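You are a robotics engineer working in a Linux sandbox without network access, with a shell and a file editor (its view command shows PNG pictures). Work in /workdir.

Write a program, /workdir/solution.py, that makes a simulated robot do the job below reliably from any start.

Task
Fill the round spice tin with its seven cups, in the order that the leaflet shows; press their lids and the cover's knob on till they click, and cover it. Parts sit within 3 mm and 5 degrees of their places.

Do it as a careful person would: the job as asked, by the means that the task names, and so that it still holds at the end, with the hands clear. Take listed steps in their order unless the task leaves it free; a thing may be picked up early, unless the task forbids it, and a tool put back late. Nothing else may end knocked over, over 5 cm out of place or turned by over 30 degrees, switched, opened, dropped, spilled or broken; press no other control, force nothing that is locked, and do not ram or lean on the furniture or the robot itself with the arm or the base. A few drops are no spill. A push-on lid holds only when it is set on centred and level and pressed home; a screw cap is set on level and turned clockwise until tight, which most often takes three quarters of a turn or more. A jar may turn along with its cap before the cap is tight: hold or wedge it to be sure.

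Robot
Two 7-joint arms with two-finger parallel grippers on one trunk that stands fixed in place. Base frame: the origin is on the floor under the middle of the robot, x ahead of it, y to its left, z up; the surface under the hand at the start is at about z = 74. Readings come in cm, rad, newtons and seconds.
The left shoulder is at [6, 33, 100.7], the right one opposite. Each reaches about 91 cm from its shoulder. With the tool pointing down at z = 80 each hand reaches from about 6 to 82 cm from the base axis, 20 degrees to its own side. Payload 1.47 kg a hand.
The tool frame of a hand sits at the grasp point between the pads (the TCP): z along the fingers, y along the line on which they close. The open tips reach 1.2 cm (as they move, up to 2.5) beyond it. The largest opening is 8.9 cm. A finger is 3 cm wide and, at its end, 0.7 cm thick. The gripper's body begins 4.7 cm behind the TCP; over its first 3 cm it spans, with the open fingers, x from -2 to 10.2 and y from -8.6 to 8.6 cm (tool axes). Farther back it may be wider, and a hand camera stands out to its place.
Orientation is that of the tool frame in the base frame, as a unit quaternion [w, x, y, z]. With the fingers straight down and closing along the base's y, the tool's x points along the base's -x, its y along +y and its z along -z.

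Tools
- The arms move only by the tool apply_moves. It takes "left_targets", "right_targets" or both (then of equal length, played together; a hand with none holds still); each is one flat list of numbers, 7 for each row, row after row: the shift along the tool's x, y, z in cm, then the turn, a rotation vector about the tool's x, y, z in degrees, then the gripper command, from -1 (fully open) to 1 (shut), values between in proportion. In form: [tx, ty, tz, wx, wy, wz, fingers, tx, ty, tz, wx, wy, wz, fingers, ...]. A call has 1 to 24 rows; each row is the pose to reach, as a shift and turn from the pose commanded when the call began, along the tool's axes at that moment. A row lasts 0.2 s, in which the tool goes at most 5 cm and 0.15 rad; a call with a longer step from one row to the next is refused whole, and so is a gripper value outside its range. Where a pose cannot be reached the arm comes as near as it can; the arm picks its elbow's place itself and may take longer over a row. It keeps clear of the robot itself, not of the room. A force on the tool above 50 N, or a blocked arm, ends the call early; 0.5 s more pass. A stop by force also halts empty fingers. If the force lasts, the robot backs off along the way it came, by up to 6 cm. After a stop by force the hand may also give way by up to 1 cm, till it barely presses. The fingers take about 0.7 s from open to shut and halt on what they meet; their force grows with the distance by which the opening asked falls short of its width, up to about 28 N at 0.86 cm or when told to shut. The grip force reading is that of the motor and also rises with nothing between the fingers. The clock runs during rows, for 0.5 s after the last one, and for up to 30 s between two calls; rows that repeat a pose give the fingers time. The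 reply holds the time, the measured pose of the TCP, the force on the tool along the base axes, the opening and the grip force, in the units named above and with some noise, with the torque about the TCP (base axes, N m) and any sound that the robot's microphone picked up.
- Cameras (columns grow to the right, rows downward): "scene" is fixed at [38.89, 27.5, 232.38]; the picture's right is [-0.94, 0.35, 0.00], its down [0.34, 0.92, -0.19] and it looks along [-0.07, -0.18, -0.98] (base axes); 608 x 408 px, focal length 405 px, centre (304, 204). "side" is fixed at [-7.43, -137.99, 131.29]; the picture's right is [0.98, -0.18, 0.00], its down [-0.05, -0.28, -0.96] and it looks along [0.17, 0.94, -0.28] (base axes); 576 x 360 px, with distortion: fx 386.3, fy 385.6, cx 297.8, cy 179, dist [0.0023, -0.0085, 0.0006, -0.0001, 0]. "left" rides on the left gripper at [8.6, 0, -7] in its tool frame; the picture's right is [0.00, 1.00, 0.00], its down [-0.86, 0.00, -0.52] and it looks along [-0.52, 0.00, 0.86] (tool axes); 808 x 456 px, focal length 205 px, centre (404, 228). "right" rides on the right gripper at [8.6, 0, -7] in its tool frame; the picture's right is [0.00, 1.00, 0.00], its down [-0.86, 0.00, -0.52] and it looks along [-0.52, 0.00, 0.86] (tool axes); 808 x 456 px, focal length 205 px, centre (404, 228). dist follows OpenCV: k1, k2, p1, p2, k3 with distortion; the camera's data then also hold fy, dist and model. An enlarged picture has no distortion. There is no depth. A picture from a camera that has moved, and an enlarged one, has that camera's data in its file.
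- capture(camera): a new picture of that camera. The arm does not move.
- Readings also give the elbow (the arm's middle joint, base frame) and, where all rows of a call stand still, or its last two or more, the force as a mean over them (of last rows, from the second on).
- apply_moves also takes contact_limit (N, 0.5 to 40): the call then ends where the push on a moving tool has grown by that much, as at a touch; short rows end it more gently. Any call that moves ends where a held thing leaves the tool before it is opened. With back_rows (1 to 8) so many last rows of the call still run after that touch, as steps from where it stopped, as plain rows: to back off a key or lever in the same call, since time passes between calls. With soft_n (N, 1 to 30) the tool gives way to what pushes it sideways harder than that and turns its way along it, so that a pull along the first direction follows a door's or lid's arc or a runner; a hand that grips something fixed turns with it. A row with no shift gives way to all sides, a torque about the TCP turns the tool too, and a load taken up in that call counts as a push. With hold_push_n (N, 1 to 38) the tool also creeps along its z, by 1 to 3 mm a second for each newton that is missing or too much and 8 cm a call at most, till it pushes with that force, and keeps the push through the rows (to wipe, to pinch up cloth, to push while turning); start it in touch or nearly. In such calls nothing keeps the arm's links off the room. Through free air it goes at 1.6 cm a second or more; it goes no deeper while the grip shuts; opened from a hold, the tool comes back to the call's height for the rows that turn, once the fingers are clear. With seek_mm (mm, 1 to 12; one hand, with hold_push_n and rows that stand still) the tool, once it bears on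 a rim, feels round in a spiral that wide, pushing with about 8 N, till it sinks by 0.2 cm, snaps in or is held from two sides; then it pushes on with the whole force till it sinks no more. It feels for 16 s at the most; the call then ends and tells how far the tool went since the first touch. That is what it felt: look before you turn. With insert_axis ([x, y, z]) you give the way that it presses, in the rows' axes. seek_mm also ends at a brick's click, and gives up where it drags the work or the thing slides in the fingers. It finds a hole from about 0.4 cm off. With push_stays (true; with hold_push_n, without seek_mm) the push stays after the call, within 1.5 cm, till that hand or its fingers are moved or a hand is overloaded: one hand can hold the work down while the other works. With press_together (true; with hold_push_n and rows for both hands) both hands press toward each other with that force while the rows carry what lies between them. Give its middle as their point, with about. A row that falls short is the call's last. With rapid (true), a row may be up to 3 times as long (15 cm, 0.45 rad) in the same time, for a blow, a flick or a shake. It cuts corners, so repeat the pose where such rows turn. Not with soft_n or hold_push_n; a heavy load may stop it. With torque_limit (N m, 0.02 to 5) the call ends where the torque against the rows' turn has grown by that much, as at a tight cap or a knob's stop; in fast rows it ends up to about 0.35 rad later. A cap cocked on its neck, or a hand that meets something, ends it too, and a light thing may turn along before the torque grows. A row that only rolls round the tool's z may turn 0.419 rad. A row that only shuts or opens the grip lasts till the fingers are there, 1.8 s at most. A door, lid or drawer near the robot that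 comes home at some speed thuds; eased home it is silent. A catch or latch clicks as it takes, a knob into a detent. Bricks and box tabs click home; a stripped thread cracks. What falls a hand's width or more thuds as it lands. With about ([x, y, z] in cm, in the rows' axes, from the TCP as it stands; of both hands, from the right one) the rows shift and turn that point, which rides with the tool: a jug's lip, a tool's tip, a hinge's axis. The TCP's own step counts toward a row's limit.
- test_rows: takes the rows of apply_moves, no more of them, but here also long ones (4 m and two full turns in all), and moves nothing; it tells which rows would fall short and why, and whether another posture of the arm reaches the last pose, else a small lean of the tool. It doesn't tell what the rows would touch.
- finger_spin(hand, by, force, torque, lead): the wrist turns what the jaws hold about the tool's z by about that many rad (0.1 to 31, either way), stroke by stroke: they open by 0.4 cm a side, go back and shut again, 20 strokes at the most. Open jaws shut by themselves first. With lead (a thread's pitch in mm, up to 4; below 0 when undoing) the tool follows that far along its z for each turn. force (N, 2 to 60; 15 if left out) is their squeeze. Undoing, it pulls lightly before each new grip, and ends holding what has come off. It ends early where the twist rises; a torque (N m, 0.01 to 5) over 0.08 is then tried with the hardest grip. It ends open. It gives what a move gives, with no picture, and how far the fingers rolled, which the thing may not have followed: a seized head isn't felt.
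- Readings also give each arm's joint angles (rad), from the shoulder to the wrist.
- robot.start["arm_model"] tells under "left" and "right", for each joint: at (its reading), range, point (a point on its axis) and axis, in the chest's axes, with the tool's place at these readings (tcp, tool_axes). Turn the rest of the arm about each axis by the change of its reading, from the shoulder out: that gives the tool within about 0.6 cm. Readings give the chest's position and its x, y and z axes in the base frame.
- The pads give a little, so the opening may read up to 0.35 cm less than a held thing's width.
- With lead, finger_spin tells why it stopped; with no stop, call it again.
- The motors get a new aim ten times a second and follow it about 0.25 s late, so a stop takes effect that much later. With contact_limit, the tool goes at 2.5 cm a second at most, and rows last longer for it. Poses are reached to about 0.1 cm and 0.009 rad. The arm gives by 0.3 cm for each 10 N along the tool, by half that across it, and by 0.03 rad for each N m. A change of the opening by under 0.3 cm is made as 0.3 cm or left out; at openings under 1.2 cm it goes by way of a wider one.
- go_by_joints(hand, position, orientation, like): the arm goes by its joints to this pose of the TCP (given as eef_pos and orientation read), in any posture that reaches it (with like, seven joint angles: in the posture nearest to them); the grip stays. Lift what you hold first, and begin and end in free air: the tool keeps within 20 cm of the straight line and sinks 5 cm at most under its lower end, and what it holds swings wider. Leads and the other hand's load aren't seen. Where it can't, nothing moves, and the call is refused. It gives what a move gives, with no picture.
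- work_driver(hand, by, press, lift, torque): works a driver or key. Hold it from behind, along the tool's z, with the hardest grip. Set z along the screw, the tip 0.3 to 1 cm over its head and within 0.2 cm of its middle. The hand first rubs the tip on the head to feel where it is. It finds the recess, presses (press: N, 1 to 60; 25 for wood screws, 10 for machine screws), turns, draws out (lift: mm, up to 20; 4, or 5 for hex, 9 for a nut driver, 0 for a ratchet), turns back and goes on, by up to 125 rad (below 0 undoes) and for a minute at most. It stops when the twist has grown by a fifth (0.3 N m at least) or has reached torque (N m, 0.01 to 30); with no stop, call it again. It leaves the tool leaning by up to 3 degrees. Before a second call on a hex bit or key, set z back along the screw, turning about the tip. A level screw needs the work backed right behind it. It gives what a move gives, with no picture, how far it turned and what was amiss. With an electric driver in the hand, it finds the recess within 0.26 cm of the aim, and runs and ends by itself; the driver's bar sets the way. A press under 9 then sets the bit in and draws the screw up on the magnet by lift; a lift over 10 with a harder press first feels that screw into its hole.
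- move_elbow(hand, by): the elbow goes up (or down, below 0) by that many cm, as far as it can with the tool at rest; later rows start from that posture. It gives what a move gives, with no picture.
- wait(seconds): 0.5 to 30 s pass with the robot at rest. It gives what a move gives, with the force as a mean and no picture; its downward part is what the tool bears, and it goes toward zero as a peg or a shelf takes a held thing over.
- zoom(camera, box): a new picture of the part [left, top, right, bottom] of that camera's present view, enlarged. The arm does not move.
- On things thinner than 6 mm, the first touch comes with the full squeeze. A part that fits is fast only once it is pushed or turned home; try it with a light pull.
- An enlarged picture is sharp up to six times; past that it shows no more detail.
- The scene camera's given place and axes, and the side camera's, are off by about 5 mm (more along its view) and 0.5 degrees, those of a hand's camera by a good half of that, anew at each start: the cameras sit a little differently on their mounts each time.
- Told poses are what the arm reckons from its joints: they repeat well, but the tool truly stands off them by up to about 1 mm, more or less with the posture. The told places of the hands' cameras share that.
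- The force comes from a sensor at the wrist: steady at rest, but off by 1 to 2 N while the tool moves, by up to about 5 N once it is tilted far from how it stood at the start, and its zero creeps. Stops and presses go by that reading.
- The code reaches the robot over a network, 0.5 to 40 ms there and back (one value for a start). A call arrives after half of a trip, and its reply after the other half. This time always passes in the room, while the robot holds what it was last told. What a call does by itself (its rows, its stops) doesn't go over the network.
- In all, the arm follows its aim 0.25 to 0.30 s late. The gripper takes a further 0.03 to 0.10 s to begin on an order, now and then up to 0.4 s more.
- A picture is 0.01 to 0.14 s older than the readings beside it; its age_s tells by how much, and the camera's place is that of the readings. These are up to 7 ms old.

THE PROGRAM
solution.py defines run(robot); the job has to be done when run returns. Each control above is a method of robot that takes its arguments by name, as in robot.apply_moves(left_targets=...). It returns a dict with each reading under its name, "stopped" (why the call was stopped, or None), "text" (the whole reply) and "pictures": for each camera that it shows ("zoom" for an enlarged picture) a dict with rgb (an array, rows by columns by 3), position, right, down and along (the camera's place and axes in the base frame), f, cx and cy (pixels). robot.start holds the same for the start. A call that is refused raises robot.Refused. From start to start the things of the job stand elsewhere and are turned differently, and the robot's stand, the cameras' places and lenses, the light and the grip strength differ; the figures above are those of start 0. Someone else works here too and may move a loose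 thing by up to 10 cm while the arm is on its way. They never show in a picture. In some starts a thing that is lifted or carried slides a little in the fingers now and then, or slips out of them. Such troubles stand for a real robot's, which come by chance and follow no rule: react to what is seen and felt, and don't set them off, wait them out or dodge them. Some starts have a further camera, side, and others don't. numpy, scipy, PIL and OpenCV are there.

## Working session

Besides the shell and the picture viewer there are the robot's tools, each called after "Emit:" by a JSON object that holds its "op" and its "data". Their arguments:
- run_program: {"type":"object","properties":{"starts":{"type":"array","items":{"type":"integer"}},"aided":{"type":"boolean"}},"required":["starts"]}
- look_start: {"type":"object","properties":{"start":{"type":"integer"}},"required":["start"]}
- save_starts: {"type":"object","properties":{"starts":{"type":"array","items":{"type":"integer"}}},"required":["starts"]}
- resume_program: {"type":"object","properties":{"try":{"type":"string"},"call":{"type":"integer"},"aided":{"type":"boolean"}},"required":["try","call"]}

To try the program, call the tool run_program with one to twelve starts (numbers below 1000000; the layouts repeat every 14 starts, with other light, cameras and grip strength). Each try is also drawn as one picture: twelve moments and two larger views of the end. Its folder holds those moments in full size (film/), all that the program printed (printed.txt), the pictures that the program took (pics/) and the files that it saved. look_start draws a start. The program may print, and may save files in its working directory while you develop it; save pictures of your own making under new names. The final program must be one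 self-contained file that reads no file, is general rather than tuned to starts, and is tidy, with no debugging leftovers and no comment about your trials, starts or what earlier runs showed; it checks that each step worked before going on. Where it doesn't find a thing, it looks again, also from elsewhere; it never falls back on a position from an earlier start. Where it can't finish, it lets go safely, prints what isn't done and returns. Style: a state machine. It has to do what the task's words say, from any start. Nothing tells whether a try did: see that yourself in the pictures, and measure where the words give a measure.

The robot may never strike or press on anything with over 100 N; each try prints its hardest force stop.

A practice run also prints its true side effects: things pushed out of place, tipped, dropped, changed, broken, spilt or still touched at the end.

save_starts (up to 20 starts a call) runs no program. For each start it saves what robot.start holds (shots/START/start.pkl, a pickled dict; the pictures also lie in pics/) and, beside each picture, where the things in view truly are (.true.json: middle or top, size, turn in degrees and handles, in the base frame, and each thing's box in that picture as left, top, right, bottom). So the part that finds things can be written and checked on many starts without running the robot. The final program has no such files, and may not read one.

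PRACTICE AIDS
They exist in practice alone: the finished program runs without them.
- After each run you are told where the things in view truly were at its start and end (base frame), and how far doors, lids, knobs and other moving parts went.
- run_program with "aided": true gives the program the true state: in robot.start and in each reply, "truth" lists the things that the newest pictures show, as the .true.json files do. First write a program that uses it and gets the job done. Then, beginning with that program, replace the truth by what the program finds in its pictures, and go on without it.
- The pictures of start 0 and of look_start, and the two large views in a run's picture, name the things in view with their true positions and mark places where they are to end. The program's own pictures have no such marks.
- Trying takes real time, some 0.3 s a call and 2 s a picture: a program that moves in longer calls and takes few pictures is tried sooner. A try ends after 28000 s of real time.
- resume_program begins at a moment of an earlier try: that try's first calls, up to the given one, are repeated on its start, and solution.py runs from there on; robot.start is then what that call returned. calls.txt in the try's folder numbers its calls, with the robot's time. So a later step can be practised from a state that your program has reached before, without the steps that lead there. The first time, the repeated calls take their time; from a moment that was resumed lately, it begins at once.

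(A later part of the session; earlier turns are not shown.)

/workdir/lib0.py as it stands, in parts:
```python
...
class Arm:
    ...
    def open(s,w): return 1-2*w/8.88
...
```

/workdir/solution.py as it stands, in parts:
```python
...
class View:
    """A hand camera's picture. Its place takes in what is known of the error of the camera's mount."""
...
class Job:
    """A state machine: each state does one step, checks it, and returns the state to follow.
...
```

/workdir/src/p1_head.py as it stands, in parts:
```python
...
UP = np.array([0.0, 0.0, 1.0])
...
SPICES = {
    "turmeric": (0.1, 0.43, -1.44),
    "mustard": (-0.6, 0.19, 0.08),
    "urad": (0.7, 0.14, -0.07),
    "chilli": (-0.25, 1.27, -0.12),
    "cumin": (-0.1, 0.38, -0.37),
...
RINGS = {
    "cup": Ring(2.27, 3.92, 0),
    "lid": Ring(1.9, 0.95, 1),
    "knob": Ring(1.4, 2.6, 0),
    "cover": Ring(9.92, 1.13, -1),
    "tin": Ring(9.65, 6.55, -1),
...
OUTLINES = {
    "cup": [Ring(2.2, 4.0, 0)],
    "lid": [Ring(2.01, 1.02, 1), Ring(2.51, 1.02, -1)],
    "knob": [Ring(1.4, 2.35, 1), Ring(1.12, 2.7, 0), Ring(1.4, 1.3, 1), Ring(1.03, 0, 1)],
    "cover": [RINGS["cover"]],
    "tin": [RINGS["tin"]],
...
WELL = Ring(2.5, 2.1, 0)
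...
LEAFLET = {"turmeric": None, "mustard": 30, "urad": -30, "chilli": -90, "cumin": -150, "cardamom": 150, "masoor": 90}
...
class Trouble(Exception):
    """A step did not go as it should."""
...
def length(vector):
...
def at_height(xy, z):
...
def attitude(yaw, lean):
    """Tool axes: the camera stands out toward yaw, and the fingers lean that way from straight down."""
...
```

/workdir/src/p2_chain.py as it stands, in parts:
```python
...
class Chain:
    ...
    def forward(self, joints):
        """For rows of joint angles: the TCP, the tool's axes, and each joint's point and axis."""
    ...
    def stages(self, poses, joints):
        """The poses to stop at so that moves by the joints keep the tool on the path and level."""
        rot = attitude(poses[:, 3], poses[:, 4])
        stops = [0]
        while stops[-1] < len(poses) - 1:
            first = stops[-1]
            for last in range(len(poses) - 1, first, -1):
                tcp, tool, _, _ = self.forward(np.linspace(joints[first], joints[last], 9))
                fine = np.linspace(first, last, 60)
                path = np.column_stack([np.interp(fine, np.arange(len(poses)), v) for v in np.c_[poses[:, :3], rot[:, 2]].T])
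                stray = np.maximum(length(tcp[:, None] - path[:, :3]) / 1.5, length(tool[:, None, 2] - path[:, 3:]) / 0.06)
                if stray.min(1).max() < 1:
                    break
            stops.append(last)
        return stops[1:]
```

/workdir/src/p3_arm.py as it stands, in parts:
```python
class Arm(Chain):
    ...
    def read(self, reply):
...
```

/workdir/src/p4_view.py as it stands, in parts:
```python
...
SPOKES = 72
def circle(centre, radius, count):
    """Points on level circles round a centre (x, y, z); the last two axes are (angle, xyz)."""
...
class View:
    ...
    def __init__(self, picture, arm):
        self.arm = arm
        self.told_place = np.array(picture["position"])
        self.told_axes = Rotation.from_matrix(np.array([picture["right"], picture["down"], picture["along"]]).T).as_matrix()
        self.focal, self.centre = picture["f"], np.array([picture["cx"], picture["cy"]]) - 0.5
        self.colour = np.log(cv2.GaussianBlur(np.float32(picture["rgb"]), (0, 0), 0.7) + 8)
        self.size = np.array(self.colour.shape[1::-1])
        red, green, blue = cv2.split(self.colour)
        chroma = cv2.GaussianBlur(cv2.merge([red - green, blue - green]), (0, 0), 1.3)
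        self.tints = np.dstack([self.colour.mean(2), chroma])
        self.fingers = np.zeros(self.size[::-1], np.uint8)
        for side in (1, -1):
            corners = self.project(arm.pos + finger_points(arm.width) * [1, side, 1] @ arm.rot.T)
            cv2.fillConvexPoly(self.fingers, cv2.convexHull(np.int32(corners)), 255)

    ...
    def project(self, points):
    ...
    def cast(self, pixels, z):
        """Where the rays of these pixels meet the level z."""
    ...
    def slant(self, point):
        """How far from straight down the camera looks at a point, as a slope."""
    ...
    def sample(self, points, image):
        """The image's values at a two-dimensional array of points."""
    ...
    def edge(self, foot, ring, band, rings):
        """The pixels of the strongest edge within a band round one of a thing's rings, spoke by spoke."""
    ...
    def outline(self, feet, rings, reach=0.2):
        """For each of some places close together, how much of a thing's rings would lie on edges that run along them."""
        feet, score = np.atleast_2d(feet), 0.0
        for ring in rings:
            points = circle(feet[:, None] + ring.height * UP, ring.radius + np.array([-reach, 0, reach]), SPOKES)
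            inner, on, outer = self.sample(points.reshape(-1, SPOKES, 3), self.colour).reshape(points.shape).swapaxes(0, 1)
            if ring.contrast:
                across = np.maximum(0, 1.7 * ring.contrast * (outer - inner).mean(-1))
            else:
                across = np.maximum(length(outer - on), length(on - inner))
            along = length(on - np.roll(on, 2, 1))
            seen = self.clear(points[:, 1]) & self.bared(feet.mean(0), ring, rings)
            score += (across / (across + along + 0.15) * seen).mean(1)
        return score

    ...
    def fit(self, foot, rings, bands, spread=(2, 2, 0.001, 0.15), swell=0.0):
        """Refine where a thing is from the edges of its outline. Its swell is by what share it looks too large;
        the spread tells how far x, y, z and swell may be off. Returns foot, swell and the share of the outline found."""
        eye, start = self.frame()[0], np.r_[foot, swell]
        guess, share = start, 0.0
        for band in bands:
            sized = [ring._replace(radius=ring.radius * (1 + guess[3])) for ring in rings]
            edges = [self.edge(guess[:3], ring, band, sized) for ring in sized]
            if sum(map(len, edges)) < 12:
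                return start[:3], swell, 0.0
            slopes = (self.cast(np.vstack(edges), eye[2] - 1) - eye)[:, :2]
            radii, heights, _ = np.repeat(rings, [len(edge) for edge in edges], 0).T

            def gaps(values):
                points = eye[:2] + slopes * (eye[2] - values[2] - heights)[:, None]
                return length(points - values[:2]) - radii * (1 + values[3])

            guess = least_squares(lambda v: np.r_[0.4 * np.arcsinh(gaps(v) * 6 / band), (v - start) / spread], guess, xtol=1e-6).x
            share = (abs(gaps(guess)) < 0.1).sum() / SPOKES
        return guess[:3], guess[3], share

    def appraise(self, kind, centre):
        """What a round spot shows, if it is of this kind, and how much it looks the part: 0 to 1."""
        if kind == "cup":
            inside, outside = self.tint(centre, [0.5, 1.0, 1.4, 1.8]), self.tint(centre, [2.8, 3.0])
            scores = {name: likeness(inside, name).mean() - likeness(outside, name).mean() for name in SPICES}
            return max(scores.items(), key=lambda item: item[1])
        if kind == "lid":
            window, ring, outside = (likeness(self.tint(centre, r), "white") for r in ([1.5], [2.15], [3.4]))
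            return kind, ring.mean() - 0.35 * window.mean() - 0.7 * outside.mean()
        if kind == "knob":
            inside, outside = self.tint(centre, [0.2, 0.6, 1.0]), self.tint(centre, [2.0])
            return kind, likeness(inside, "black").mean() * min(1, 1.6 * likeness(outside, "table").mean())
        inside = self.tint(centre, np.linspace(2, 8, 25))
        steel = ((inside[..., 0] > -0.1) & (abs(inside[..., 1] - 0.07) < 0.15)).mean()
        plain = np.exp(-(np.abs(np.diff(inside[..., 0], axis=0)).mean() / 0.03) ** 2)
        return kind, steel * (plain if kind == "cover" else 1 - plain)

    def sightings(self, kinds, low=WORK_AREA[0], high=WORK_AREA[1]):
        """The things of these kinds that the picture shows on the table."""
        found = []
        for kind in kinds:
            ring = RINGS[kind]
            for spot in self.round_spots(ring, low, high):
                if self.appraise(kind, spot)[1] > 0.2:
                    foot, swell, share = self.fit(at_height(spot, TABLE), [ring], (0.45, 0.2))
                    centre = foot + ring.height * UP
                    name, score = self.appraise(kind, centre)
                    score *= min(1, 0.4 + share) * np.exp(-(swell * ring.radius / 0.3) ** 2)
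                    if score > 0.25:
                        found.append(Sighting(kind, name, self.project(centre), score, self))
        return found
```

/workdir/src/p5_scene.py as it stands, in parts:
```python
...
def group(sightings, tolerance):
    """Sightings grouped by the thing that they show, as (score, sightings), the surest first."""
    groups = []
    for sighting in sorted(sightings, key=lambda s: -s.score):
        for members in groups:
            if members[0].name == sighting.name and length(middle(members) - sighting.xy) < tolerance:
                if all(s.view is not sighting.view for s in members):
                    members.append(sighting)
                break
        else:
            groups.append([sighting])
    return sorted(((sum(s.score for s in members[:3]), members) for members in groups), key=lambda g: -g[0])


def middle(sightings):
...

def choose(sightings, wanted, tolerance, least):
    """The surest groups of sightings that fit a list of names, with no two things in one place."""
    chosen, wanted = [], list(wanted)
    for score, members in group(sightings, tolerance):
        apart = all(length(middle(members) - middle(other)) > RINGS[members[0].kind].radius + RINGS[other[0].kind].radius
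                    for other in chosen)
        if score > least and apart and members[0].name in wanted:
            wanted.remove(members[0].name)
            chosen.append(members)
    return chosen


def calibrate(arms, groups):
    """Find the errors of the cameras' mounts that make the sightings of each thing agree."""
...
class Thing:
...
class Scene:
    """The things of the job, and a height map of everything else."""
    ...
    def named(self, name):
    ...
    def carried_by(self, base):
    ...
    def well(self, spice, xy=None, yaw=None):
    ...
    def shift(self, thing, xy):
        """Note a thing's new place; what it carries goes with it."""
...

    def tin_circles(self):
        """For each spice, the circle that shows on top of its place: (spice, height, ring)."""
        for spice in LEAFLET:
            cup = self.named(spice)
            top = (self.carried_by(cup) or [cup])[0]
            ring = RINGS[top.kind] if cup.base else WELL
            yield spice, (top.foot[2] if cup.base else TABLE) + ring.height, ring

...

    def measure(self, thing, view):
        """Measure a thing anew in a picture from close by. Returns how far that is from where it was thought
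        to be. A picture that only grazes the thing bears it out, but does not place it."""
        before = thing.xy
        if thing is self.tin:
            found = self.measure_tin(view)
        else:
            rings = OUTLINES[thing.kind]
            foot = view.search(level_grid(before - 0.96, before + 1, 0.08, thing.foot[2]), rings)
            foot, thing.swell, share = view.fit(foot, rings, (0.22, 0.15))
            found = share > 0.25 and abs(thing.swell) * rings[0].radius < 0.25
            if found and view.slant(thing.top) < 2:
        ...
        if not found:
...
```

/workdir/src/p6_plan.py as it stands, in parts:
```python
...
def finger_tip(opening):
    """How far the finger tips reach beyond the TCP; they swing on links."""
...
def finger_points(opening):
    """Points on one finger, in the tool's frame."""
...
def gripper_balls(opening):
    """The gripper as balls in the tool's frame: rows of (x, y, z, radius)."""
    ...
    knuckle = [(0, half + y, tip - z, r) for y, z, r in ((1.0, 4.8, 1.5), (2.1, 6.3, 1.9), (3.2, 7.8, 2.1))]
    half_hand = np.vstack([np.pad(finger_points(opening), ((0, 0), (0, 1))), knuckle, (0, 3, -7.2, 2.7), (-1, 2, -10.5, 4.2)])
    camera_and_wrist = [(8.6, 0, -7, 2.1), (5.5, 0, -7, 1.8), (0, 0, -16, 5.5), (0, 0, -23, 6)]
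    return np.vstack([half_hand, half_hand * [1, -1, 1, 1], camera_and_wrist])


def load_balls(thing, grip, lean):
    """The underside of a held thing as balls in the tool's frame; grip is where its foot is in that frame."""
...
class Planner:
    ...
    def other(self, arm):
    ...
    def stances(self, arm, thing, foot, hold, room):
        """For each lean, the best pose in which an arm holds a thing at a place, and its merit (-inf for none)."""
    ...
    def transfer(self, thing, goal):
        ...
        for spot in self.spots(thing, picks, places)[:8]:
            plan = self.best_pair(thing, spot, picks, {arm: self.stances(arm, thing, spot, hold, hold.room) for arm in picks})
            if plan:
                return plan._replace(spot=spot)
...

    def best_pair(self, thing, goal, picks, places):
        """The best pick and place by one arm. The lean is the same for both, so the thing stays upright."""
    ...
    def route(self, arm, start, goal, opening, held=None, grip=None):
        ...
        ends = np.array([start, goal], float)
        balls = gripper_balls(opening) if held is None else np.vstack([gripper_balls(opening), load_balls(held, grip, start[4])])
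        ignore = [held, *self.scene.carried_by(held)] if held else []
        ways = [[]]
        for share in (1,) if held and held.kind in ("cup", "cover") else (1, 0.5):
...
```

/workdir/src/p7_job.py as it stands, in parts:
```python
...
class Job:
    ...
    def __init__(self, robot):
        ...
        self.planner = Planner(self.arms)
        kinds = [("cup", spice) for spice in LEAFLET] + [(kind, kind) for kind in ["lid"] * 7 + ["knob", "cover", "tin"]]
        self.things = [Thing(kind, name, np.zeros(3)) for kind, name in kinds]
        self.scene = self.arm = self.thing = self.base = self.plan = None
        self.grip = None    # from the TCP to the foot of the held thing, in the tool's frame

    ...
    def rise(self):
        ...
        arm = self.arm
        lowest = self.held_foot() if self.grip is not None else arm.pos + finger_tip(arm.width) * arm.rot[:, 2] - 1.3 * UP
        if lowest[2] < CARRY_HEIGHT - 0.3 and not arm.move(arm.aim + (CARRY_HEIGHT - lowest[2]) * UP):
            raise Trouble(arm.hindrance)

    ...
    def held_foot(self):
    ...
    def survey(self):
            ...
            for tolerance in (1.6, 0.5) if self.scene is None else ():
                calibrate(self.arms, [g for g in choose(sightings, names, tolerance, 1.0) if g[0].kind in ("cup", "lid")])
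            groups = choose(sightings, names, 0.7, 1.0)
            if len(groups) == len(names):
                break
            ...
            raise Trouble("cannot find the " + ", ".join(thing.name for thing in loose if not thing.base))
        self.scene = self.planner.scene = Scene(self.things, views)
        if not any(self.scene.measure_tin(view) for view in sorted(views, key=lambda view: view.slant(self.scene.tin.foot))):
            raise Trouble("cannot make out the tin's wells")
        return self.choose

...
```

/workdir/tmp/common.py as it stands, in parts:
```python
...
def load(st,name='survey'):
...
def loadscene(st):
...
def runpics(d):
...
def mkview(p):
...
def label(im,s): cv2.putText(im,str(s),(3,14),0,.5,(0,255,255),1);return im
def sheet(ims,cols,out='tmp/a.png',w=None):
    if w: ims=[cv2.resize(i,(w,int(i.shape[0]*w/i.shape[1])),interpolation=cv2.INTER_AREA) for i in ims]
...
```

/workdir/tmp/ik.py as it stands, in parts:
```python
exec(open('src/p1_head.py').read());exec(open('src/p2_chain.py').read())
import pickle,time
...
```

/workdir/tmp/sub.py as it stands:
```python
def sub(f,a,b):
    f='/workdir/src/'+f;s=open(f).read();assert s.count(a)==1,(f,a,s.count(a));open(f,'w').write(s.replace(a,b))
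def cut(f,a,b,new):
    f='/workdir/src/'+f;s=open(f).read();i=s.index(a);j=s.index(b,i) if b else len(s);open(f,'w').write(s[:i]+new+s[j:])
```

```bash
cd /workdir; cat > tmp/ed.py <<'EOF'
exec(open('/workdir/tmp/sub.py').read())
cut('p2_chain.py','''        rot = attitude(poses[:, 3], poses[:, 4])
        stops = [0]''',None,'''        course = np.c_[poses[:, :3], attitude(poses[:, 3], poses[:, 4])[:, 2]]
        stops = [0]
        while stops[-1] < len(poses) - 1:
            first = stops[-1]
            for last in range(len(poses) - 1, first, -1):
                tcp, tool, _, _ = self.forward(np.linspace(joints[first], joints[last], 9))
                fine = np.linspace(first, last, 60)
                path = np.column_stack([np.interp(fine, np.arange(len(poses)), values) for values in course.T])
                stray, tilt = length(tcp[:, None] - path[:, :3]), length(tool[:, None, 2] - path[:, 3:])
                if np.maximum(stray / 1.5, tilt / 0.06).min(1).max() < 1:
                    break
            stops.append(last)
        return stops[1:]
''')
sub('p4_view.py','''        self.told_axes = Rotation.from_matrix(np.array([picture["right"], picture["down"], picture["along"]]).T).as_matrix()
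''','''        self.told_axes = Rotation.from_matrix(np.c_[picture["right"], picture["down"], picture["along"]]).as_matrix()
''')
sub('p4_view.py','"""For each of some places close together, how much of a thing\'s rings would lie on edges that run along them."""',
 '"""For each of some places close together, how well a thing\'s rings there would follow the picture\'s edges."""')
sub('p4_view.py','''            inner, on, outer = self.sample(points.reshape(-1, SPOKES, 3), self.colour).reshape(points.shape).swapaxes(0, 1)
''','''            colours = self.sample(points.reshape(-1, SPOKES, 3), self.colour)
            inner, on, outer = colours.reshape(points.shape).swapaxes(0, 1)
''')
sub('p4_view.py','''        the spread tells how far x, y, z and swell may be off. Returns foot, swell and the share of the outline found."""''',
'''        the spread tells how far x, y, z and swell may be off. Returns foot, swell and the share of a ring found."""''')
sub('p4_view.py','''            guess = least_squares(lambda v: np.r_[0.4 * np.arcsinh(gaps(v) * 6 / band), (v - start) / spread], guess, xtol=1e-6).x
''','''            guess = least_squares(lambda v: np.r_[0.4 * np.arcsinh(gaps(v) * 6 / band), (v - start) / spread],
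                                  guess, xtol=1e-6).x
''')
sub('p5_scene.py','def choose(sightings, wanted, tolerance, least):','def identify(sightings, wanted, tolerance):')
cut('p5_scene.py','''        apart = all(''','''            wanted.remove''','''        place, radius = middle(members), RINGS[members[0].kind].radius
        apart = all(length(place - middle(other)) > radius + RINGS[other[0].kind].radius for other in chosen)
        if score > 1 and apart and members[0].name in wanted:
''')
cut('p5_scene.py','''    def tin_circles(self):''','''    def measure(self''','''    def tin_circles(self, xy, yaw):
        """For each spice, the circle that shows on top of its place, as (foot, ring), if the tin stands so."""
        for spice in LEAFLET:
            cup = self.named(spice)
            top = (self.carried_by(cup) or [cup])[0] if cup.base else self.tin
            yield at_height(self.well(spice, xy, yaw), top.foot[2]), RINGS[top.kind] if cup.base else WELL

    def measure_tin(self, view):
        """Find the tin's place and turn from its rim and its wells. Returns whether the picture bore them out."""
        rim, _, share = view.fit(self.tin.foot, OUTLINES["tin"], (0.8, 0.3))
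        if share < 0.3:
            return False
        yaws = self.tin.yaw + np.arange(-30, 30, 1.5)
        yaw = yaws[sum(view.outline(feet, [ring]) for feet, ring in self.tin_circles(rim[:2], yaws)).argmax()]
        for band in (0.35, 0.25):
            edges = [view.cast(view.edge(foot, ring, band, [ring]), foot[2] + ring.height)
                     for foot, ring in self.tin_circles(rim[:2], yaw)]

            def gaps(values):
                pairs = zip(edges, self.tin_circles(rim[:2], values[0]))
                return np.hstack([length((edge - foot)[:, :2]) - ring.radius for edge, (foot, ring) in pairs] + [0])

            yaw = least_squares(gaps, [yaw], loss="cauchy", f_scale=0.1).x[0]
        if (abs(gaps([yaw])) < 0.15).sum() < 80:
            return False
        self.tin.yaw = yaw
        self.shift(self.tin, rim)
        return True

''')
sub('p6_plan.py','''    half_hand = np.vstack([np.pad(finger_points(opening), ((0, 0), (0, 1))), knuckle, (0, 3, -7.2, 2.7), (-1, 2, -10.5, 4.2)])
''','''    body = [(0, 3, -7.2, 2.7), (-1, 2, -10.5, 4.2)]
    half_hand = np.vstack([np.pad(finger_points(opening), ((0, 0), (0, 1))), knuckle, body])
''')
sub('p6_plan.py','''            plan = self.best_pair(thing, spot, picks, {arm: self.stances(arm, thing, spot, hold, hold.room) for arm in picks})
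''','''            stops = {arm: self.stances(arm, thing, spot, hold, hold.room) for arm in self.arms}
            plan = self.best_pair(thing, spot, picks, stops)
''')
sub('p6_plan.py','''        balls = gripper_balls(opening) if held is None else np.vstack([gripper_balls(opening), load_balls(held, grip, start[4])])
        ignore = [held, *self.scene.carried_by(held)] if held else []
''','''        balls, ignore = gripper_balls(opening), []
        if held:
            balls, ignore = np.vstack([balls, load_balls(held, grip, start[4])]), [held, *self.scene.carried_by(held)]
''')
sub('p7_job.py','''        kinds = [("cup", spice) for spice in LEAFLET] + [(kind, kind) for kind in ["lid"] * 7 + ["knob", "cover", "tin"]]
        self.things = [Thing(kind, name, np.zeros(3)) for kind, name in kinds]
''','''        names = [*LEAFLET, *["lid"] * len(LEAFLET), "knob", "cover", "tin"]
        self.things = [Thing("cup" if name in SPICES else name, name, np.zeros(3)) for name in names]
''')
sub('p7_job.py','''        lowest = self.held_foot() if self.grip is not None else arm.pos + finger_tip(arm.width) * arm.rot[:, 2] - 1.3 * UP
''','''        under_tips = arm.pos + finger_tip(arm.width) * arm.rot[:, 2] - 1.3 * UP
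        lowest = under_tips if self.grip is None else self.held_foot()
''')
cut('p7_job.py','''                calibrate(self.arms''','''            if len(groups)''','''                groups = identify(sightings, names, tolerance)
                calibrate(self.arms, [members for members in groups if members[0].kind in ("cup", "lid")])
            groups = identify(sightings, names, 0.7)
''')
cut('p7_job.py','''        self.scene = self.planner.scene''','''            raise Trouble("cannot make out the tin''','''        scene = self.scene = self.planner.scene = Scene(self.things, views)
        scene.shift(scene.cover, scene.cover.xy)
        if not any(scene.measure_tin(view) for view in sorted(views, key=lambda view: view.slant(scene.tin.foot))):
''')
EOF
python3 tmp/ed.py; awk 'length>120 {print FILENAME": "FNR": "$0}' src/p*.py; cat tmp/d4.py; cat tmp/common.py | head -40
```

```text
exec(open('tmp/common.py').read())
from collections import defaultdict
WANT=[*SPICES,*['lid']*7,'knob','cover','tin']
res=defaultdict(list)
for st in range(14):
    arms,views=load(st);views=views[:10];tabletint(arms,views);t=time.time()
    S=[s for v in views for s in v.sightings(RINGS)]
    G=choose(S,WANT,1.6,1.0);calibrate(list(arms.values()),[g for g in G if g[0].kind in('cup','lid')])
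    G=choose(S,WANT,.5,1.0);r=calibrate(list(arms.values()),[g for g in G if g[0].kind in('cup','lid')])
    E=[]
    for g in G:
        for s in g:
            d=s.xy-middle(g);u=middle(g)-s.view.told_place[:2];h=s.view.told_place[2]-75;res[s.kind].append([length(d),d@u/h,(u@u)/h/h])
        if g[0].kind=='tin':continue
        E.append(min((middle(g)-c[:2] for n,c in TRUTH[st] if tname(n)==g[0].name),key=length))
    E=np.array(E);cov=np.linalg.inv(r.jac.T@r.jac)
    nxt=[(round(sc,2),m[0].name) for sc,m in group(S,.5) if all(length(middle(m)-middle(g))>4 for g in G)][:2]
    print(st,len(G),'min',min((round(sum(s.score for s in g[:3]),2),g[0].name,len(g)) for g in G),nxt,'bias',E.mean(0),'max',length(E).max().round(2),'L',arms['left'].mount_error*[1,1,1,57,57,57],'R',arms['right'].mount_error*[1,1,1,57,57,57],round(time.time()-t,1))
    pickle.dump({n:a.mount_error for n,a in arms.items()},open(f'data/cal{st}.pkl','wb'))
    pickle.dump([(g[0].kind,g[0].name,middle(g)) for g in G],open(f'data/things{st}.pkl','wb'))
print(np.sqrt(np.diag(cov))*np.tile(MOUNT_SPREAD*[1,1,1,57,57,57],2))
for k,a in res.items(): a=np.array(a);print(k,np.percentile(a[:,0],[50,90,99]),'dz',(a[:,1].sum()/a[:,2].sum()).round(3))
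import pickle,glob,time,sys,os
import numpy as np
np.set_printoptions(precision=2,suppress=True,linewidth=190)
for f in sorted(glob.glob('/workdir/src/p*.py')): exec(compile(open(f).read(),f,'exec'))
TRUTH=pickle.load(open('/workdir/data/truth.pkl','rb'))
class FakeRobot:
    def __init__(s,st): s.start=pickle.load(open(f'/workdir/shots/{st}/start.pkl','rb'))
def load(st,name='survey'):
    rb=FakeRobot(st%14);arms={n:Arm(rb,n) for n in ('left','right')}
    pics=pickle.load(open(f'/workdir/data/{name}{st}.pkl','rb'))
    views=[View(p,arms[p['arm']]) for p in pics]
    for v,p in zip(views,pics): v.rgb=p['rgb']
    return arms,views
def tabletint(arms,views):
    G=level_grid([32,-40],[80,40],.5,TABLE)
    for a in arms.values():
        a.table_tint=np.median(np.vstack([v.sample(G,v.tints)[v.shows(G)] for v in views if v.arm is a]),0)
def tname(n): return 'lid' if 'lid' in n else 'knob' if 'knob' in n else 'cover' if 'cover' in n else n.split()[0]
def loadscene(st):
    arms,views=load(st);tabletint(arms,views[:10])
    for n,e in pickle.load(open(f'data/cal{st}.pkl','rb')).items(): arms[n].mount_error=e
    things=[Thing(k,n,at_height(xy,TABLE)) for k,n,xy in pickle.load(open(f'data/things{st}.pkl','rb'))]
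    return arms,views,Scene(things,views[:10])
def drawscene(sc):
    H=(sc.room<=0).sum(0);im=cv2.applyColorMap(np.uint8(H*23),cv2.COLORMAP_JET);im[H==0]=60;im[(H==0)&(sc.bare==0)]=110
    im=cv2.resize(im,None,fx=2,fy=2,interpolation=0)
    for t in sc.things:
        p=(t.xy-WORK_AREA[0])/sc.CELL*2;cv2.circle(im,(int(p[1]),int(p[0])),int(BODIES[t.kind][0][0]/sc.CELL*2),(255,255,255),1)
    return im[::-1,::-1].copy()
class FA:
    pass
def runpics(d):
    d=glob.glob(f'/workdir/runs/{d}')[0];P=pickle.load(open(d+'/pics.pkl','rb'))
    return P
def mkview(p):
    a=FA();a.pos=p['pos'];a.rot=p['rot'];a.width=p.get('width') or gw(p);a.mount_error=p['mount'];a.table_tint=p['tint'];q=dict(p,rgb=cv2.imdecode(p['rgb'],1));v=View(q,a);v.rgb=q['rgb'];return v
def mkscene(p):
    T=[Thing(k,n,f.copy(),None,fa,y) for k,n,f,b,fa,y in p['things']]
    for t,x in zip(T,p['things']): t.base=None if x[3] is None else T[x[3]]
    sc=Scene.__new__(Scene);sc.things=T;sc.tin,sc.cover=sc.named('tin'),sc.named('cover');return sc
```

```bash
cd /workdir; cat > tmp/cmp.py <<'EOF'
src=open('tmp/common.py').read()
import sys,types
N=[]
for i,s in enumerate((src,src.replace('/workdir/src/','/workdir/src_v16/'))):
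    m=types.ModuleType(f'm{i}');sys.modules[m.__name__]=m;exec(s,m.__dict__);N.append(m)
for st in (0,3,8):
    for m in N:
        arms,views,sc=m.loadscene(st)
        v=sorted(views[:10],key=lambda v:v.slant(sc.tin.foot))[0];v.fingers[:]=0
        print(st,sc.measure_tin(v),sc.tin.foot.round(3),round(sc.tin.yaw,3))
EOF
python3 tmp/cmp.py
cat > tmp/tail.py <<'EOF'


# ---- debugging tail
import pickle,time as _time
FAULTS=()
np.set_printoptions(precision=2,suppress=True,linewidth=200)
class Spy:
    def __init__(s,robot):
        s.r=robot;s.start=robot.start;s.Refused=robot.Refused;s.pics=[];s.log=open('log.txt','w');s.n=0;s.job=None;s.state='';s.clock=0
    def __getattr__(s,name):
        f=getattr(s.r,name)
        def call(**kw):
            s.n+=1;r=f(**kw);j=s.job
            if name=='zoom':
                a=next(a for a in j.arms if a.name==kw['camera']);p=dict(r['pictures']['zoom'])
                p['rgb']=cv2.imencode('.jpg',p['rgb'],[cv2.IMWRITE_JPEG_QUALITY,93,cv2.IMWRITE_JPEG_SAMPLING_FACTOR,cv2.IMWRITE_JPEG_SAMPLING_FACTOR_444])[1]
                s.pics.append(dict(p,call=s.n,arm=a.name,pos=a.pos,rot=a.rot,width=a.width,lean=a.lean,yaw=a.yaw,state=s.state,box=kw['box'],truth=r.get('truth'),mount=a.mount_error.copy(),tint=a.table_tint,
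                    thing=j.things.index(j.thing) if j.thing else None,base=j.things.index(j.base) if j.base else None,grip=j.grip,
                    things=[(t.kind,t.name,t.foot.copy(),j.things.index(t.base) if t.base else None,t.fast,t.yaw) for t in j.things]))
                print(s.n,'zoom',kw['camera'],kw['box'],file=s.log)
            else:
                h=kw.get('hand') or ('left' if 'left_targets' in kw else 'right');s.clock=r['clock']
                print(s.n,r['clock'],name[:5],h[0],r[h+'_eef_pos'],'f',r[h+'_ft_force'],'tq',r[h+'_wrist_torque'],'w',r[h+'_grip_width'],'q',np.round(r[h+'_joint angles'],1) if name[0]=='g' else '',(r['stopped'] or '')[:75],r.get('heard') or '','OUT' if 'out of reach' in r['text'] else '',file=s.log)
                if r.get('heard') and r.get('heard')!='snap': print(s.n,'heard',r['heard'])
            s.log.flush();return r
        return call
def _wrap(job,spy,name,faults):
    f=getattr(job,name)
    def g():
        spy.state=name;t=job.thing
        print('==',name,t and t.name,t and t.foot,file=spy.log)
        try:
            if t and (name,t.name) in faults and job.plan.spot is None:
                faults.remove((name,t.name));raise Trouble('injected')
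            if t and (name,t.name,'quit') in faults: return job.give_up
            return f()
        except (Trouble,spy.Refused) as e:
            print('!!',e,file=spy.log);print(f'[call {spy.n}]',end=' ');raise
    g.__name__=name;setattr(job,name,g)
_fp=feeling_pattern;_fit=View.fit;_id=identify
def run(robot):
    global feeling_pattern,identify
    spy=Spy(robot);job=Job(spy);spy.job=job;faults=list(FAULTS)
    def feeling_pattern(*a):
        for o in _fp(*a): print('   probe',o,file=spy.log);yield o
    def fit(self,foot,rings,bands,*a):
        r=_fit(self,foot,rings,bands,*a)
        if bands!=(0.45,0.2): print('   fit',spy.state,[k for k in OUTLINES if OUTLINES[k]==rings][0],'share',round(r[2],2),'swell',round(r[1]*rings[0].radius,3),'slant',round(self.slant(foot),2),r[0],file=spy.log)
        return r
    View.fit=fit
    def identify(s,w,t):
        G=_id(s,w,t);print('   identify',t,len(G),len(w),sorted((round(float(sum(x.score for x in g[:3])),2),g[0].name) for g in G)[:3],file=spy.log);return G
    for n in 'begin survey choose look approach grasp carry aim set_down release check press finish recover give_up'.split(): _wrap(job,spy,n,faults)
    try: job.run()
    finally:
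        pickle.dump(spy.pics[:150],open('pics.pkl','wb'));pickle.dump(spy.pics[150:300],open('pics2.pkl','wb'));pickle.dump(spy.pics[300:450],open('pics3.pkl','wb'));spy.log.close();print('calls',spy.n,'clock',spy.clock)
EOF
cat > tmp/build.sh <<'EOF'
cd /workdir; cat src/p*.py tmp/tail.py | sed "s/^FAULTS=()/FAULTS=($1)/" > solution.py; python3 -c "import ast;ast.parse(open('solution.py').read())"
EOF
python3 - <<'EOF'
s=open('/workdir/tmp/common.py').read()
s=s.replace("P=pickle.load(open(d+'/pics.pkl','rb'))","P=sum((pickle.load(open(f,'rb')) for f in sorted(glob.glob(d+'/pics*.pkl'))),[])").replace("Thing(k,n,f.copy(),None,fa,y)","Thing(k,n,f.copy(),None,b is not None,fa,y)")
open('/workdir/tmp/common.py','w').write(s)
EOF
sh tmp/build.sh '("aim","mustard"),("check","masoor"),("check","lid"),("check","knob"),("check","cover"),("aim","cover")'; grep -n "^FAULTS" solution.py; df -h /workdir | tail -1; du -sh runs
```

```text
0 True [65.03  2.31 74.  ] -0.771
0 True [65.03  2.31 74.  ] -0.771
3 True [58.57  6.78 74.  ] -0.506
3 True [58.57  6.78 74.  ] -0.506
8 True [59.02 11.58 74.  ] 1.206
8 True [59.02 11.58 74.  ] 1.206
1187:FAULTS=(("aim","mustard"),("check","masoor"),("check","lid"),("check","knob"),("check","cover"),("aim","cover"))
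/dev/vda        252G  2.0G   80G   3% /
292M	runs
```

Emit:
{"op": "run_program", "data": {"starts": [3,9], "aided": true}}

```text
start 3: the program ran to its end; ended at 1378 s after 995 calls; force stops 0; side effects: none; picture: runs/017_start3/film.png
truly, at the start (base frame, cm): turmeric cup middle [78.1, -28.3, 76.0], turned -154.0 degrees; chilli powder cup middle [62.4, -8.1, 76.0], turned 109.0 degrees; urad dal cup middle [49.5, -20.4, 76.0], turned -18.0 degrees; mustard seed cup middle [38.1, 9.8, 76.0], turned -6.0 degrees; masoor dal cup middle [50.9, -27.7, 76.0], turned -88.0 degrees; cardamom cup middle [65.2, -28.2, 76.0], turned 77.0 degrees; cumin cup middle [37.1, -26.8, 76.0], turned -112.0 degrees; big steel cover middle [64.4, 30.3, 75.2], turned 90.0 degrees; window cup lid middle [49.2, 26.2, 75.0], turned 112.0 degrees; window cup lid middle [36.2, 22.8, 75.0], turned 180.0 degrees; window cup lid middle [32.3, 31.9, 75.0], turned -89.0 degrees; window cup lid middle [42.9, -8.3, 75.0], turned 150.0 degrees; window cup lid middle [51.6, -11.3, 75.0], turned -78.0 degrees; window cup lid middle [71.5, -8.8, 75.0], turned 66.0 degrees; window cup lid middle [68.8, -20.9, 75.0], turned -177.0 degrees; black cover knob middle [43.4, -34.6, 75.4], turned -126.0 degrees
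truly, at the end (base frame, cm): turmeric cup middle [58.5, 6.6, 76.4], turned -121.0 degrees; chilli powder cup middle [58.6, 0.4, 76.4], turned 44.0 degrees; urad dal cup middle [63.9, 3.4, 76.4], turned 68.0 degrees; mustard seed cup middle [63.9, 9.7, 76.4], turned 57.0 degrees; masoor dal cup middle [58.6, 12.7, 76.4], turned 2.0 degrees; cardamom cup middle [53.2, 9.8, 76.4], turned 15.0 degrees; cumin cup middle [53.2, 3.7, 76.4], turned -106.0 degrees; big steel cover middle [64.4, 30.3, 75.2], turned 90.0 degrees; window cup lid middle [49.2, 26.2, 75.0], turned 112.0 degrees; window cup lid middle [36.2, 22.8, 75.0], turned 180.0 degrees; window cup lid middle [32.3, 31.9, 75.0], turned -89.0 degrees; window cup lid middle [42.9, -8.3, 75.0], turned 150.0 degrees; window cup lid middle [51.6, -11.3, 75.0], turned -78.0 degrees; window cup lid middle [71.5, -8.8, 75.0], turned 66.0 degrees; window cup lid middle [68.8, -20.9, 75.0], turned -177.0 degrees; black cover knob middle [43.4, -34.6, 75.4], turned -126.0 degrees
[call 83] In aim: injected.
[call 301] In check: injected.
[call 376] In survey: cannot make out the tin's wells.
[call 448] In survey: cannot make out the tin's wells.
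[call 520] In survey: cannot make out the tin's wells.
[call 560] In survey: cannot make out the tin's wells.
[call 632] In survey: cannot make out the tin's wells.
[call 704] In survey: cannot make out the tin's wells.
[call 776] In survey: cannot find the tin.
[call 848] In survey: cannot make out the tin's wells.
[call 920] In survey: cannot make out the tin's wells.
[call 992] In survey: cannot make out the tin's wells.
Not done: masoor, lid, lid, lid, lid, lid, lid, lid, knob, cover.
calls 995 clock 1377.8

start 9: the program ran to its end; ended at 1408 s after 1016 calls; force stops 0; side effects: none; picture: runs/017_start9/film.png
truly, at the start (base frame, cm): turmeric cup middle [39.7, 16.1, 76.0], turned 155.0 degrees; chilli powder cup middle [67.1, -1.1, 76.0], turned 98.0 degrees; urad dal cup middle [45.0, -10.4, 76.0], turned -31.0 degrees; mustard seed cup middle [44.2, -0.2, 76.0], turned -12.0 degrees; masoor dal cup middle [55.6, -18.6, 76.0], turned -90.0 degrees; cardamom cup middle [70.6, -22.1, 76.0], turned -82.0 degrees; cumin cup middle [35.0, -5.7, 76.0], turned 7.0 degrees; big steel cover middle [69.5, 42.6, 75.2], turned 86.0 degrees; window cup lid middle [47.8, 36.8, 75.0], turned 85.0 degrees; window cup lid middle [55.4, 52.1, 75.0], turned 3.0 degrees; window cup lid middle [40.0, 26.1, 75.0], turned -2.0 degrees; window cup lid middle [80.8, -19.7, 75.0], turned 179.0 degrees; window cup lid middle [55.9, -8.2, 75.0], turned -127.0 degrees; window cup lid middle [65.0, -9.1, 75.0], turned 58.0 degrees; window cup lid middle [75.1, -10.4, 75.0], turned 72.0 degrees; black cover knob middle [58.5, -0.2, 75.4], turned 82.0 degrees
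truly, at the end (base frame, cm): turmeric cup middle [61.5, 14.2, 76.4], turned 162.0 degrees; chilli powder cup middle [61.3, 8.0, 76.4], turned 128.0 degrees; urad dal cup middle [66.8, 10.8, 76.4], turned -24.0 degrees; mustard seed cup middle [67.0, 16.9, 76.4], turned 59.0 degrees; masoor dal cup middle [61.9, 20.3, 76.4], turned -141.0 degrees; cardamom cup middle [56.4, 17.4, 76.4], turned -130.0 degrees; cumin cup middle [56.2, 11.3, 76.4], turned -22.0 degrees; big steel cover middle [69.5, 42.6, 75.2], turned 86.0 degrees; window cup lid middle [47.8, 36.8, 75.0], turned 85.0 degrees; window cup lid middle [55.4, 52.1, 75.0], turned 3.0 degrees; window cup lid middle [40.0, 26.1, 75.0], turned -2.0 degrees; window cup lid middle [80.8, -19.7, 75.0], turned 179.0 degrees; window cup lid middle [55.9, -8.2, 75.0], turned -127.0 degrees; window cup lid middle [65.0, -9.1, 75.0], turned 58.0 degrees; window cup lid middle [75.1, -10.4, 75.0], turned 72.0 degrees; black cover knob middle [58.5, -0.2, 75.4], turned 82.0 degrees
[call 81] In aim: injected.
[call 294] In check: injected.
[call 365] In survey: cannot make out the tin's wells.
[call 437] In survey: cannot make out the tin's wells.
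[call 509] In survey: cannot make out the tin's wells.
[call 581] In survey: cannot make out the tin's wells.
[call 653] In survey: cannot make out the tin's wells.
[call 725] In survey: cannot make out the tin's wells.
[call 797] In survey: cannot find the tin.
[call 869] In survey: cannot make out the tin's wells.
[call 941] In survey: cannot make out the tin's wells.
[call 1013] In survey: cannot make out the tin's wells.
Not done: masoor, lid, lid, lid, lid, lid, lid, lid, knob, cover.
calls 1016 clock 1407.7
```

```bash
cd /workdir; grep -E "identify|fit survey|!!" runs/017_start3/log.txt | cut -c1-150 | head -24; cat > tmp/f1.py <<'EOF'
exec(open('tmp/common.py').read())
P=runpics(sys.argv[1]);a,b=int(sys.argv[2]),int(sys.argv[3])
V=[mkview(p) for p in P if a<=p['call']<=b and p['state']=='survey']
S=[s for v in V for s in v.sightings(RINGS)]
print(len(V))
for sc,m in group(S,.7):
    if sc>.5: print(round(sc,2),m[0].name,middle(m),len(m))
EOF
python3 tmp/f1.py 017_start3 301 376
```

```text
   identify 1.6 17 17 [(2.34, 'tin'), (2.52, 'mustard'), (2.69, 'turmeric')]
   identify 0.5 17 17 [(2.34, 'tin'), (2.52, 'mustard'), (2.69, 'turmeric')]
   identify 0.7 17 17 [(2.34, 'tin'), (2.52, 'mustard'), (2.69, 'turmeric')]
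   fit survey tin share 0.57 swell 0.067 slant 0.14 [58.66  6.66 74.  ]
!! injected
   identify 0.7 16 16 [(2.32, 'mustard'), (2.34, 'tin'), (2.61, 'chilli')]
   fit survey tin share 0.57 swell 0.06 slant 0.14 [58.64  6.66 74.  ]
!! injected
   identify 0.7 10 11 [(2.82, 'masoor'), (2.86, 'cover'), (2.94, 'lid')]
   identify 0.7 11 11 [(1.56, 'tin'), (2.82, 'masoor'), (2.86, 'cover')]
   fit survey tin share 0.25 swell 0.085 slant 0.47 [87.09 -8.38 74.  ]
   fit survey tin share 0.19 swell 0.278 slant 0.47 [87.14 -8.41 74.  ]
   fit survey tin share 0.19 swell -0.071 slant 0.54 [86.75 -8.58 74.  ]
   fit survey tin share 0.22 swell -0.088 slant 0.56 [86.99 -8.5  74.  ]
   fit survey tin share 0.18 swell 0.096 slant 0.61 [86.89 -8.46 74.  ]
   fit survey tin share 0.17 swell -0.073 slant 0.67 [86.9  -8.82 74.  ]
   fit survey tin share 0.19 swell -0.014 slant 0.73 [86.85 -8.76 74.  ]
   fit survey tin share 0.0 swell 0.0 slant 0.81 [86.96 -8.6  74.  ]
   fit survey tin share 0.19 swell -0.191 slant 0.87 [86.98 -8.14 74.  ]
   fit survey tin share 0.0 swell 0.0 slant 0.97 [86.96 -8.6  74.  ]
   fit survey tin share 0.0 swell 0.0 slant 0.97 [86.96 -8.6  74.  ]
   fit survey tin share 0.0 swell 0.0 slant 0.97 [86.96 -8.6  74.  ]
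   fit survey tin share 0.0 swell 0.0 slant 0.97 [86.96 -8.6  74.  ]
   fit survey tin share 0.18 swell -0.643 slant 0.97 [86.31 -8.15 74.  ]
24
2.99 lid [71.45 -8.8 ] 16
2.98 lid [49.16 26.29] 11
2.98 lid [ 51.59 -11.31] 15
2.98 knob [ 43.35 -34.51] 9
2.98 lid [36.18 22.91] 11
2.97 urad [64.08  3.41] 18
2.97 lid [ 68.79 -20.86] 13
2.97 lid [42.83 -8.27] 10
2.96 lid [32.32 32.  ] 8
2.84 cover [64.33 30.25] 11
2.81 masoor [58.65 12.83] 18
2.8 chilli [58.63  0.46] 19
2.79 turmeric [58.51  6.64] 18
2.72 mustard [63.94  9.77] 17
2.59 cardamom [53.2  9.9] 14
2.54 cumin [53.16  3.69] 14
1.58 tin [86.98 -8.62] 3
1.58 tin [58.53  6.66] 20
1.06 cardamom [52.64  8.96] 3
1.05 urad [62.94  2.89] 4
0.71 cover [63.98 29.58] 1
0.69 urad [62.86  3.82] 2
0.64 masoor [58.57 11.67] 2
0.51 tin [86.05 -9.26] 1
```

```bash
cd /workdir; cat > tmp/f2.py <<'EOF'
exec(open('tmp/common.py').read())
P=runpics(sys.argv[1]);a,b=int(sys.argv[2]),int(sys.argv[3])
V=[mkview(p) for p in P if a<=p['call']<=b and p['state']=='survey']
S=[s for v in V for s in v.sightings(['tin'])]
ims=[]
for sc,m in group(S,.7)[:2]:
    print(round(sc,2),middle(m),[(V.index(s.view),round(float(s.score),2),round(float(s.view.slant(at_height(s.xy,74))),2)) for s in m])
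    for s in m[:2]:
        im=s.view.rgb.copy()
        for p in s.view.project(circle(at_height(s.xy,74+6.55),9.65,36)): cv2.circle(im,tuple(np.int32(p)),2,(255,0,0),-1)
        ims.append(cv2.resize(im,(606,342),interpolation=cv2.INTER_AREA))
cv2.imwrite('tmp/a.png',np.vstack([np.hstack(ims[:2]),np.hstack(ims[2:4])])[...,::-1])
EOF
python3 tmp/f2.py 017_start3 301 376
```

```text
1.58 [86.98 -8.62] [(22, 0.56, 0.56), (11, 0.55, 0.46), (23, 0.48, 0.55)]
1.58 [58.53  6.66] [(5, 0.56, 0.14), (14, 0.51, 0.34), (13, 0.51, 0.59), (20, 0.51, 0.86), (12, 0.48, 0.46), (6, 0.48, 0.42), (4, 0.47, 0.18), (0, 0.47, 0.36), (7, 0.46, 0.54), (11, 0.45, 0.39), (2, 0.44, 0.49), (9, 0.43, 0.78), (15, 0.43, 0.6), (17, 0.41, 0.41), (16, 0.38, 0.41), (22, 0.37, 0.72), (1, 0.37, 0.3), (23, 0.35, 0.27), (19, 0.33, 0.35), (3, 0.31, 0.51)]
```

View /workdir/tmp/a.png

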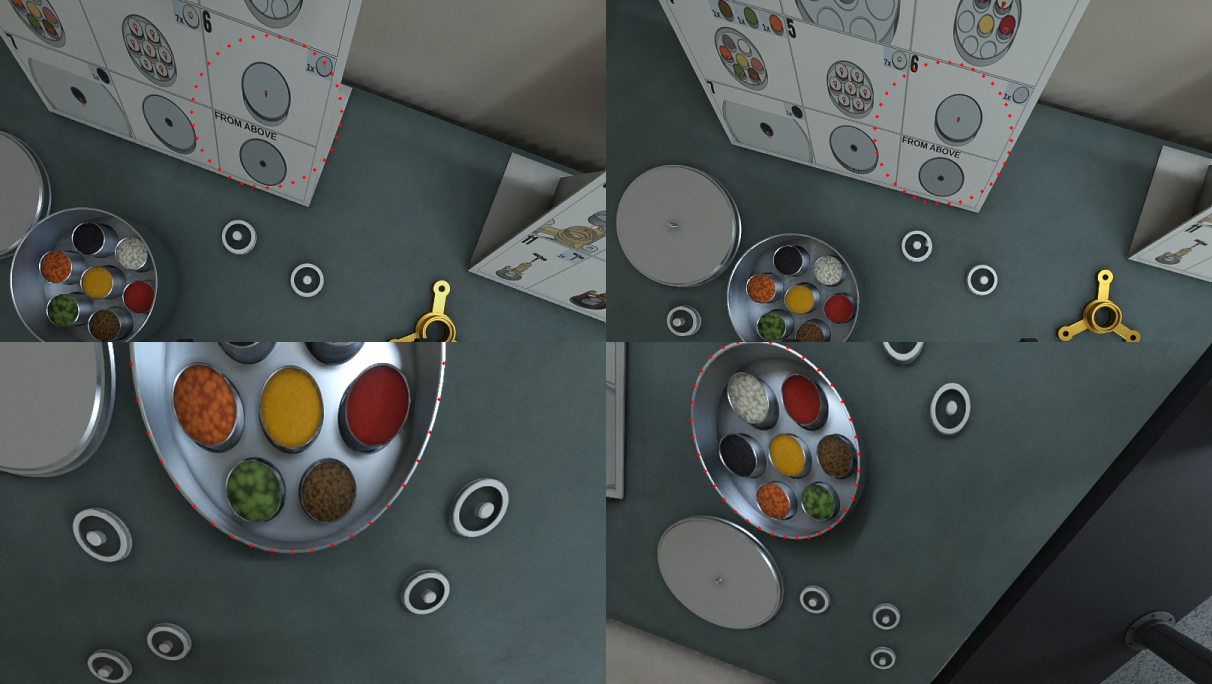

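```bash
cd /workdir; cat > tmp/ed.py <<'EOF'
exec(open('/workdir/tmp/sub.py').read())
sub('p4_view.py','return kind, steel * (plain if kind == "cover" else 1 - plain)','return kind, steel * plain if kind == "cover" else min(1, 2 * steel) * (1 - plain)')
sub('p4_view.py','min(1, 0.4 + share)','min(1, share / 0.55)')
sub('p5_scene.py','''with no two things in one place."""''','''with no two things in one place.
    The large things go first, so what lies in the tin is not taken to be on the table."""''')
sub('p5_scene.py','''    for score, members in group(sightings, tolerance):
''','''    for score, members in sorted(group(sightings, tolerance), key=lambda g: (RINGS[g[1][0].kind].radius < 5, -g[0])):
''')
sub('p5_scene.py','as (score, sightings), the surest first."""','as (score, sightings)."""')
sub('p5_scene.py','''    return sorted(((sum(s.score for s in members[:3]), members) for members in groups), key=lambda g: -g[0])
''','''    return [(sum(s.score for s in members[:3]), members) for members in groups]
''')
EOF
python3 tmp/ed.py; cat > tmp/f3.py <<'EOF'
exec(open('tmp/common.py').read())
def report(tag,V,T):
    S=[s for v in V for s in v.sightings(RINGS)];true={};false={}
    tin=next(xy for n,xy,l in T if n=='tin')
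    for sc,m in group(S,.7):
        n=m[0].name;hit=[i for i,(a,xy,l) in enumerate(T) if a==n and length(xy-middle(m))<(2 if n not in('tin','cover') else 4)]
        if hit: true[hit[0]]=max(sc,true.get(hit[0],0))
        elif n in('tin','cover') or length(middle(m)-tin)>11: false[n]=max(sc,false.get(n,0))
    w={}
    for i,(n,xy,l) in enumerate(T):
        if l: w[n]=min(w.get(n,9),true.get(i,0))
    r=sorted((w[n]-max(1,false.get(n,0)),n) for n in w)
    print(tag,len(V),' '.join(f'{n} {w[n]:.1f}/{false.get(n,0):.1f}' for n in dict.fromkeys([n for _,n in r[:3]]+['tin','cover'])),flush=True)
if sys.argv[1]=='data':
  for st in range(14):
    arms,views,sc=loadscene(st)
    for v in views: v.fingers[:]=0
    report(st,views[:10],[(t.name,t.xy,1) for t in sc.things])
else:
  for d in sorted(glob.glob('runs/'+sys.argv[1])):
    P=runpics(d[5:]);i=0;k=0
    while i<len(P) and k<int(sys.argv[2]):
        if P[i]['state']!='survey': i+=1;continue
        j=next((j for j in range(i,len(P)) if P[j]['state']!='survey'),None)
        T=[(n,f[:2],b is None) for k_,n,f,b,fa,y in P[j if j is not None else i]['things']]
        report(f'{d[5:]}@{P[i]["call"]}',[mkview(p) for p in P[i:i+14]],T)
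        if (j or len(P))-i>=24: report('   both',[mkview(p) for p in P[i:i+24]],T)
        i=j or len(P);k+=1
EOF
(python3 tmp/f3.py data > /tmp/o1 &  python3 tmp/f3.py '017*' 3 > /tmp/o2; wait); cat /tmp/o1 /tmp/o2
```

```text
0 10 mustard 2.2/0.0 chilli 2.3/0.0 cardamom 2.5/0.0 tin 2.8/0.4 cover 2.7/0.0
1 10 mustard 2.5/0.0 chilli 2.5/0.0 cardamom 2.7/0.0 tin 2.9/0.4 cover 2.7/0.0
2 10 mustard 2.0/0.0 chilli 2.2/0.0 cardamom 2.7/0.0 tin 2.9/0.8 cover 2.9/0.0
3 10 mustard 2.3/0.0 chilli 2.5/0.0 turmeric 2.7/0.0 tin 2.9/0.6 cover 2.8/0.0
4 10 mustard 1.8/0.0 chilli 2.4/0.0 cardamom 2.7/0.0 tin 2.9/0.0 cover 2.9/0.0
5 10 mustard 2.3/0.3 chilli 2.4/0.0 lid 2.5/0.0 tin 2.7/0.5 cover 2.8/0.0
6 10 cover 2.2/0.0 mustard 2.3/0.3 knob 2.9/1.4 tin 2.8/0.3
7 10 mustard 2.1/0.0 urad 2.4/0.5 cover 2.6/0.0 tin 2.8/0.4
8 10 mustard 2.2/0.0 chilli 2.4/0.0 cover 2.6/0.0 tin 2.9/0.3
9 10 mustard 2.1/0.3 cumin 2.3/0.0 turmeric 2.6/0.0 tin 2.7/0.4 cover 2.7/0.0
10 10 mustard 2.3/0.0 knob 2.8/1.4 chilli 2.4/0.0 tin 2.8/0.5 cover 2.7/0.0
11 10 mustard 2.3/0.0 cumin 2.5/0.0 turmeric 2.5/0.0 tin 2.8/0.4 cover 2.9/0.0
12 10 mustard 2.3/0.0 chilli 2.7/0.0 turmeric 2.7/0.0 tin 2.8/0.3 cover 2.8/0.0
13 10 lid 1.8/0.0 mustard 2.4/0.3 cover 2.4/0.0 tin 2.9/0.7Traceback (most recent call last):
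  File "/workdir/tmp/f3.py", line 26, in <module>
    report(f'{d[5:]}@{P[i]["call"]}',[mkview(p) for p in P[i:i+14]],T)
    ~~~~~~^^^^^^^^^^^^^^^^^^^^^^^^^^^^^^^^^^^^^^^^^^^^^^^^^^^^^^^^^^^^
  File "/workdir/tmp/f3.py", line 3, in report
    S=[s for v in V for s in v.sightings(RINGS)];true={};false={}
                             ~~~~~~~~~~~^^^^^^^
  File "/workdir/src/p4_view.py", line 194, in sightings
    if self.appraise(kind, spot)[1] > 0.2:
       ~~~~~~~~~~~~~^^^^^^^^^^^^
  File "/workdir/src/p4_view.py", line 174, in appraise
    inside, outside = self.tint(centre, [0.5, 1.0, 1.4, 1.8]), self.tint(centre, [2.8, 3.0])
                      ~~~~~~~~~^^^^^^^^^^^^^^^^^^^^^^^^^^^^^^
  File "/workdir/src/p4_view.py", line 83, in tint
    return self.sample(circle(centre, np.array(radii), 36), self.tints) - self.arm.table_tint
           ~~~~~~~~~~~~~~~~~~~~~~~~~~~~~~~~~~~~~~~~~~~~~~~~~~~~~~~~~~~~~^~~~~~~~~~~~~~~~~~~~~
TypeError: unsupported operand type(s) for -: 'float' and 'NoneType'
```

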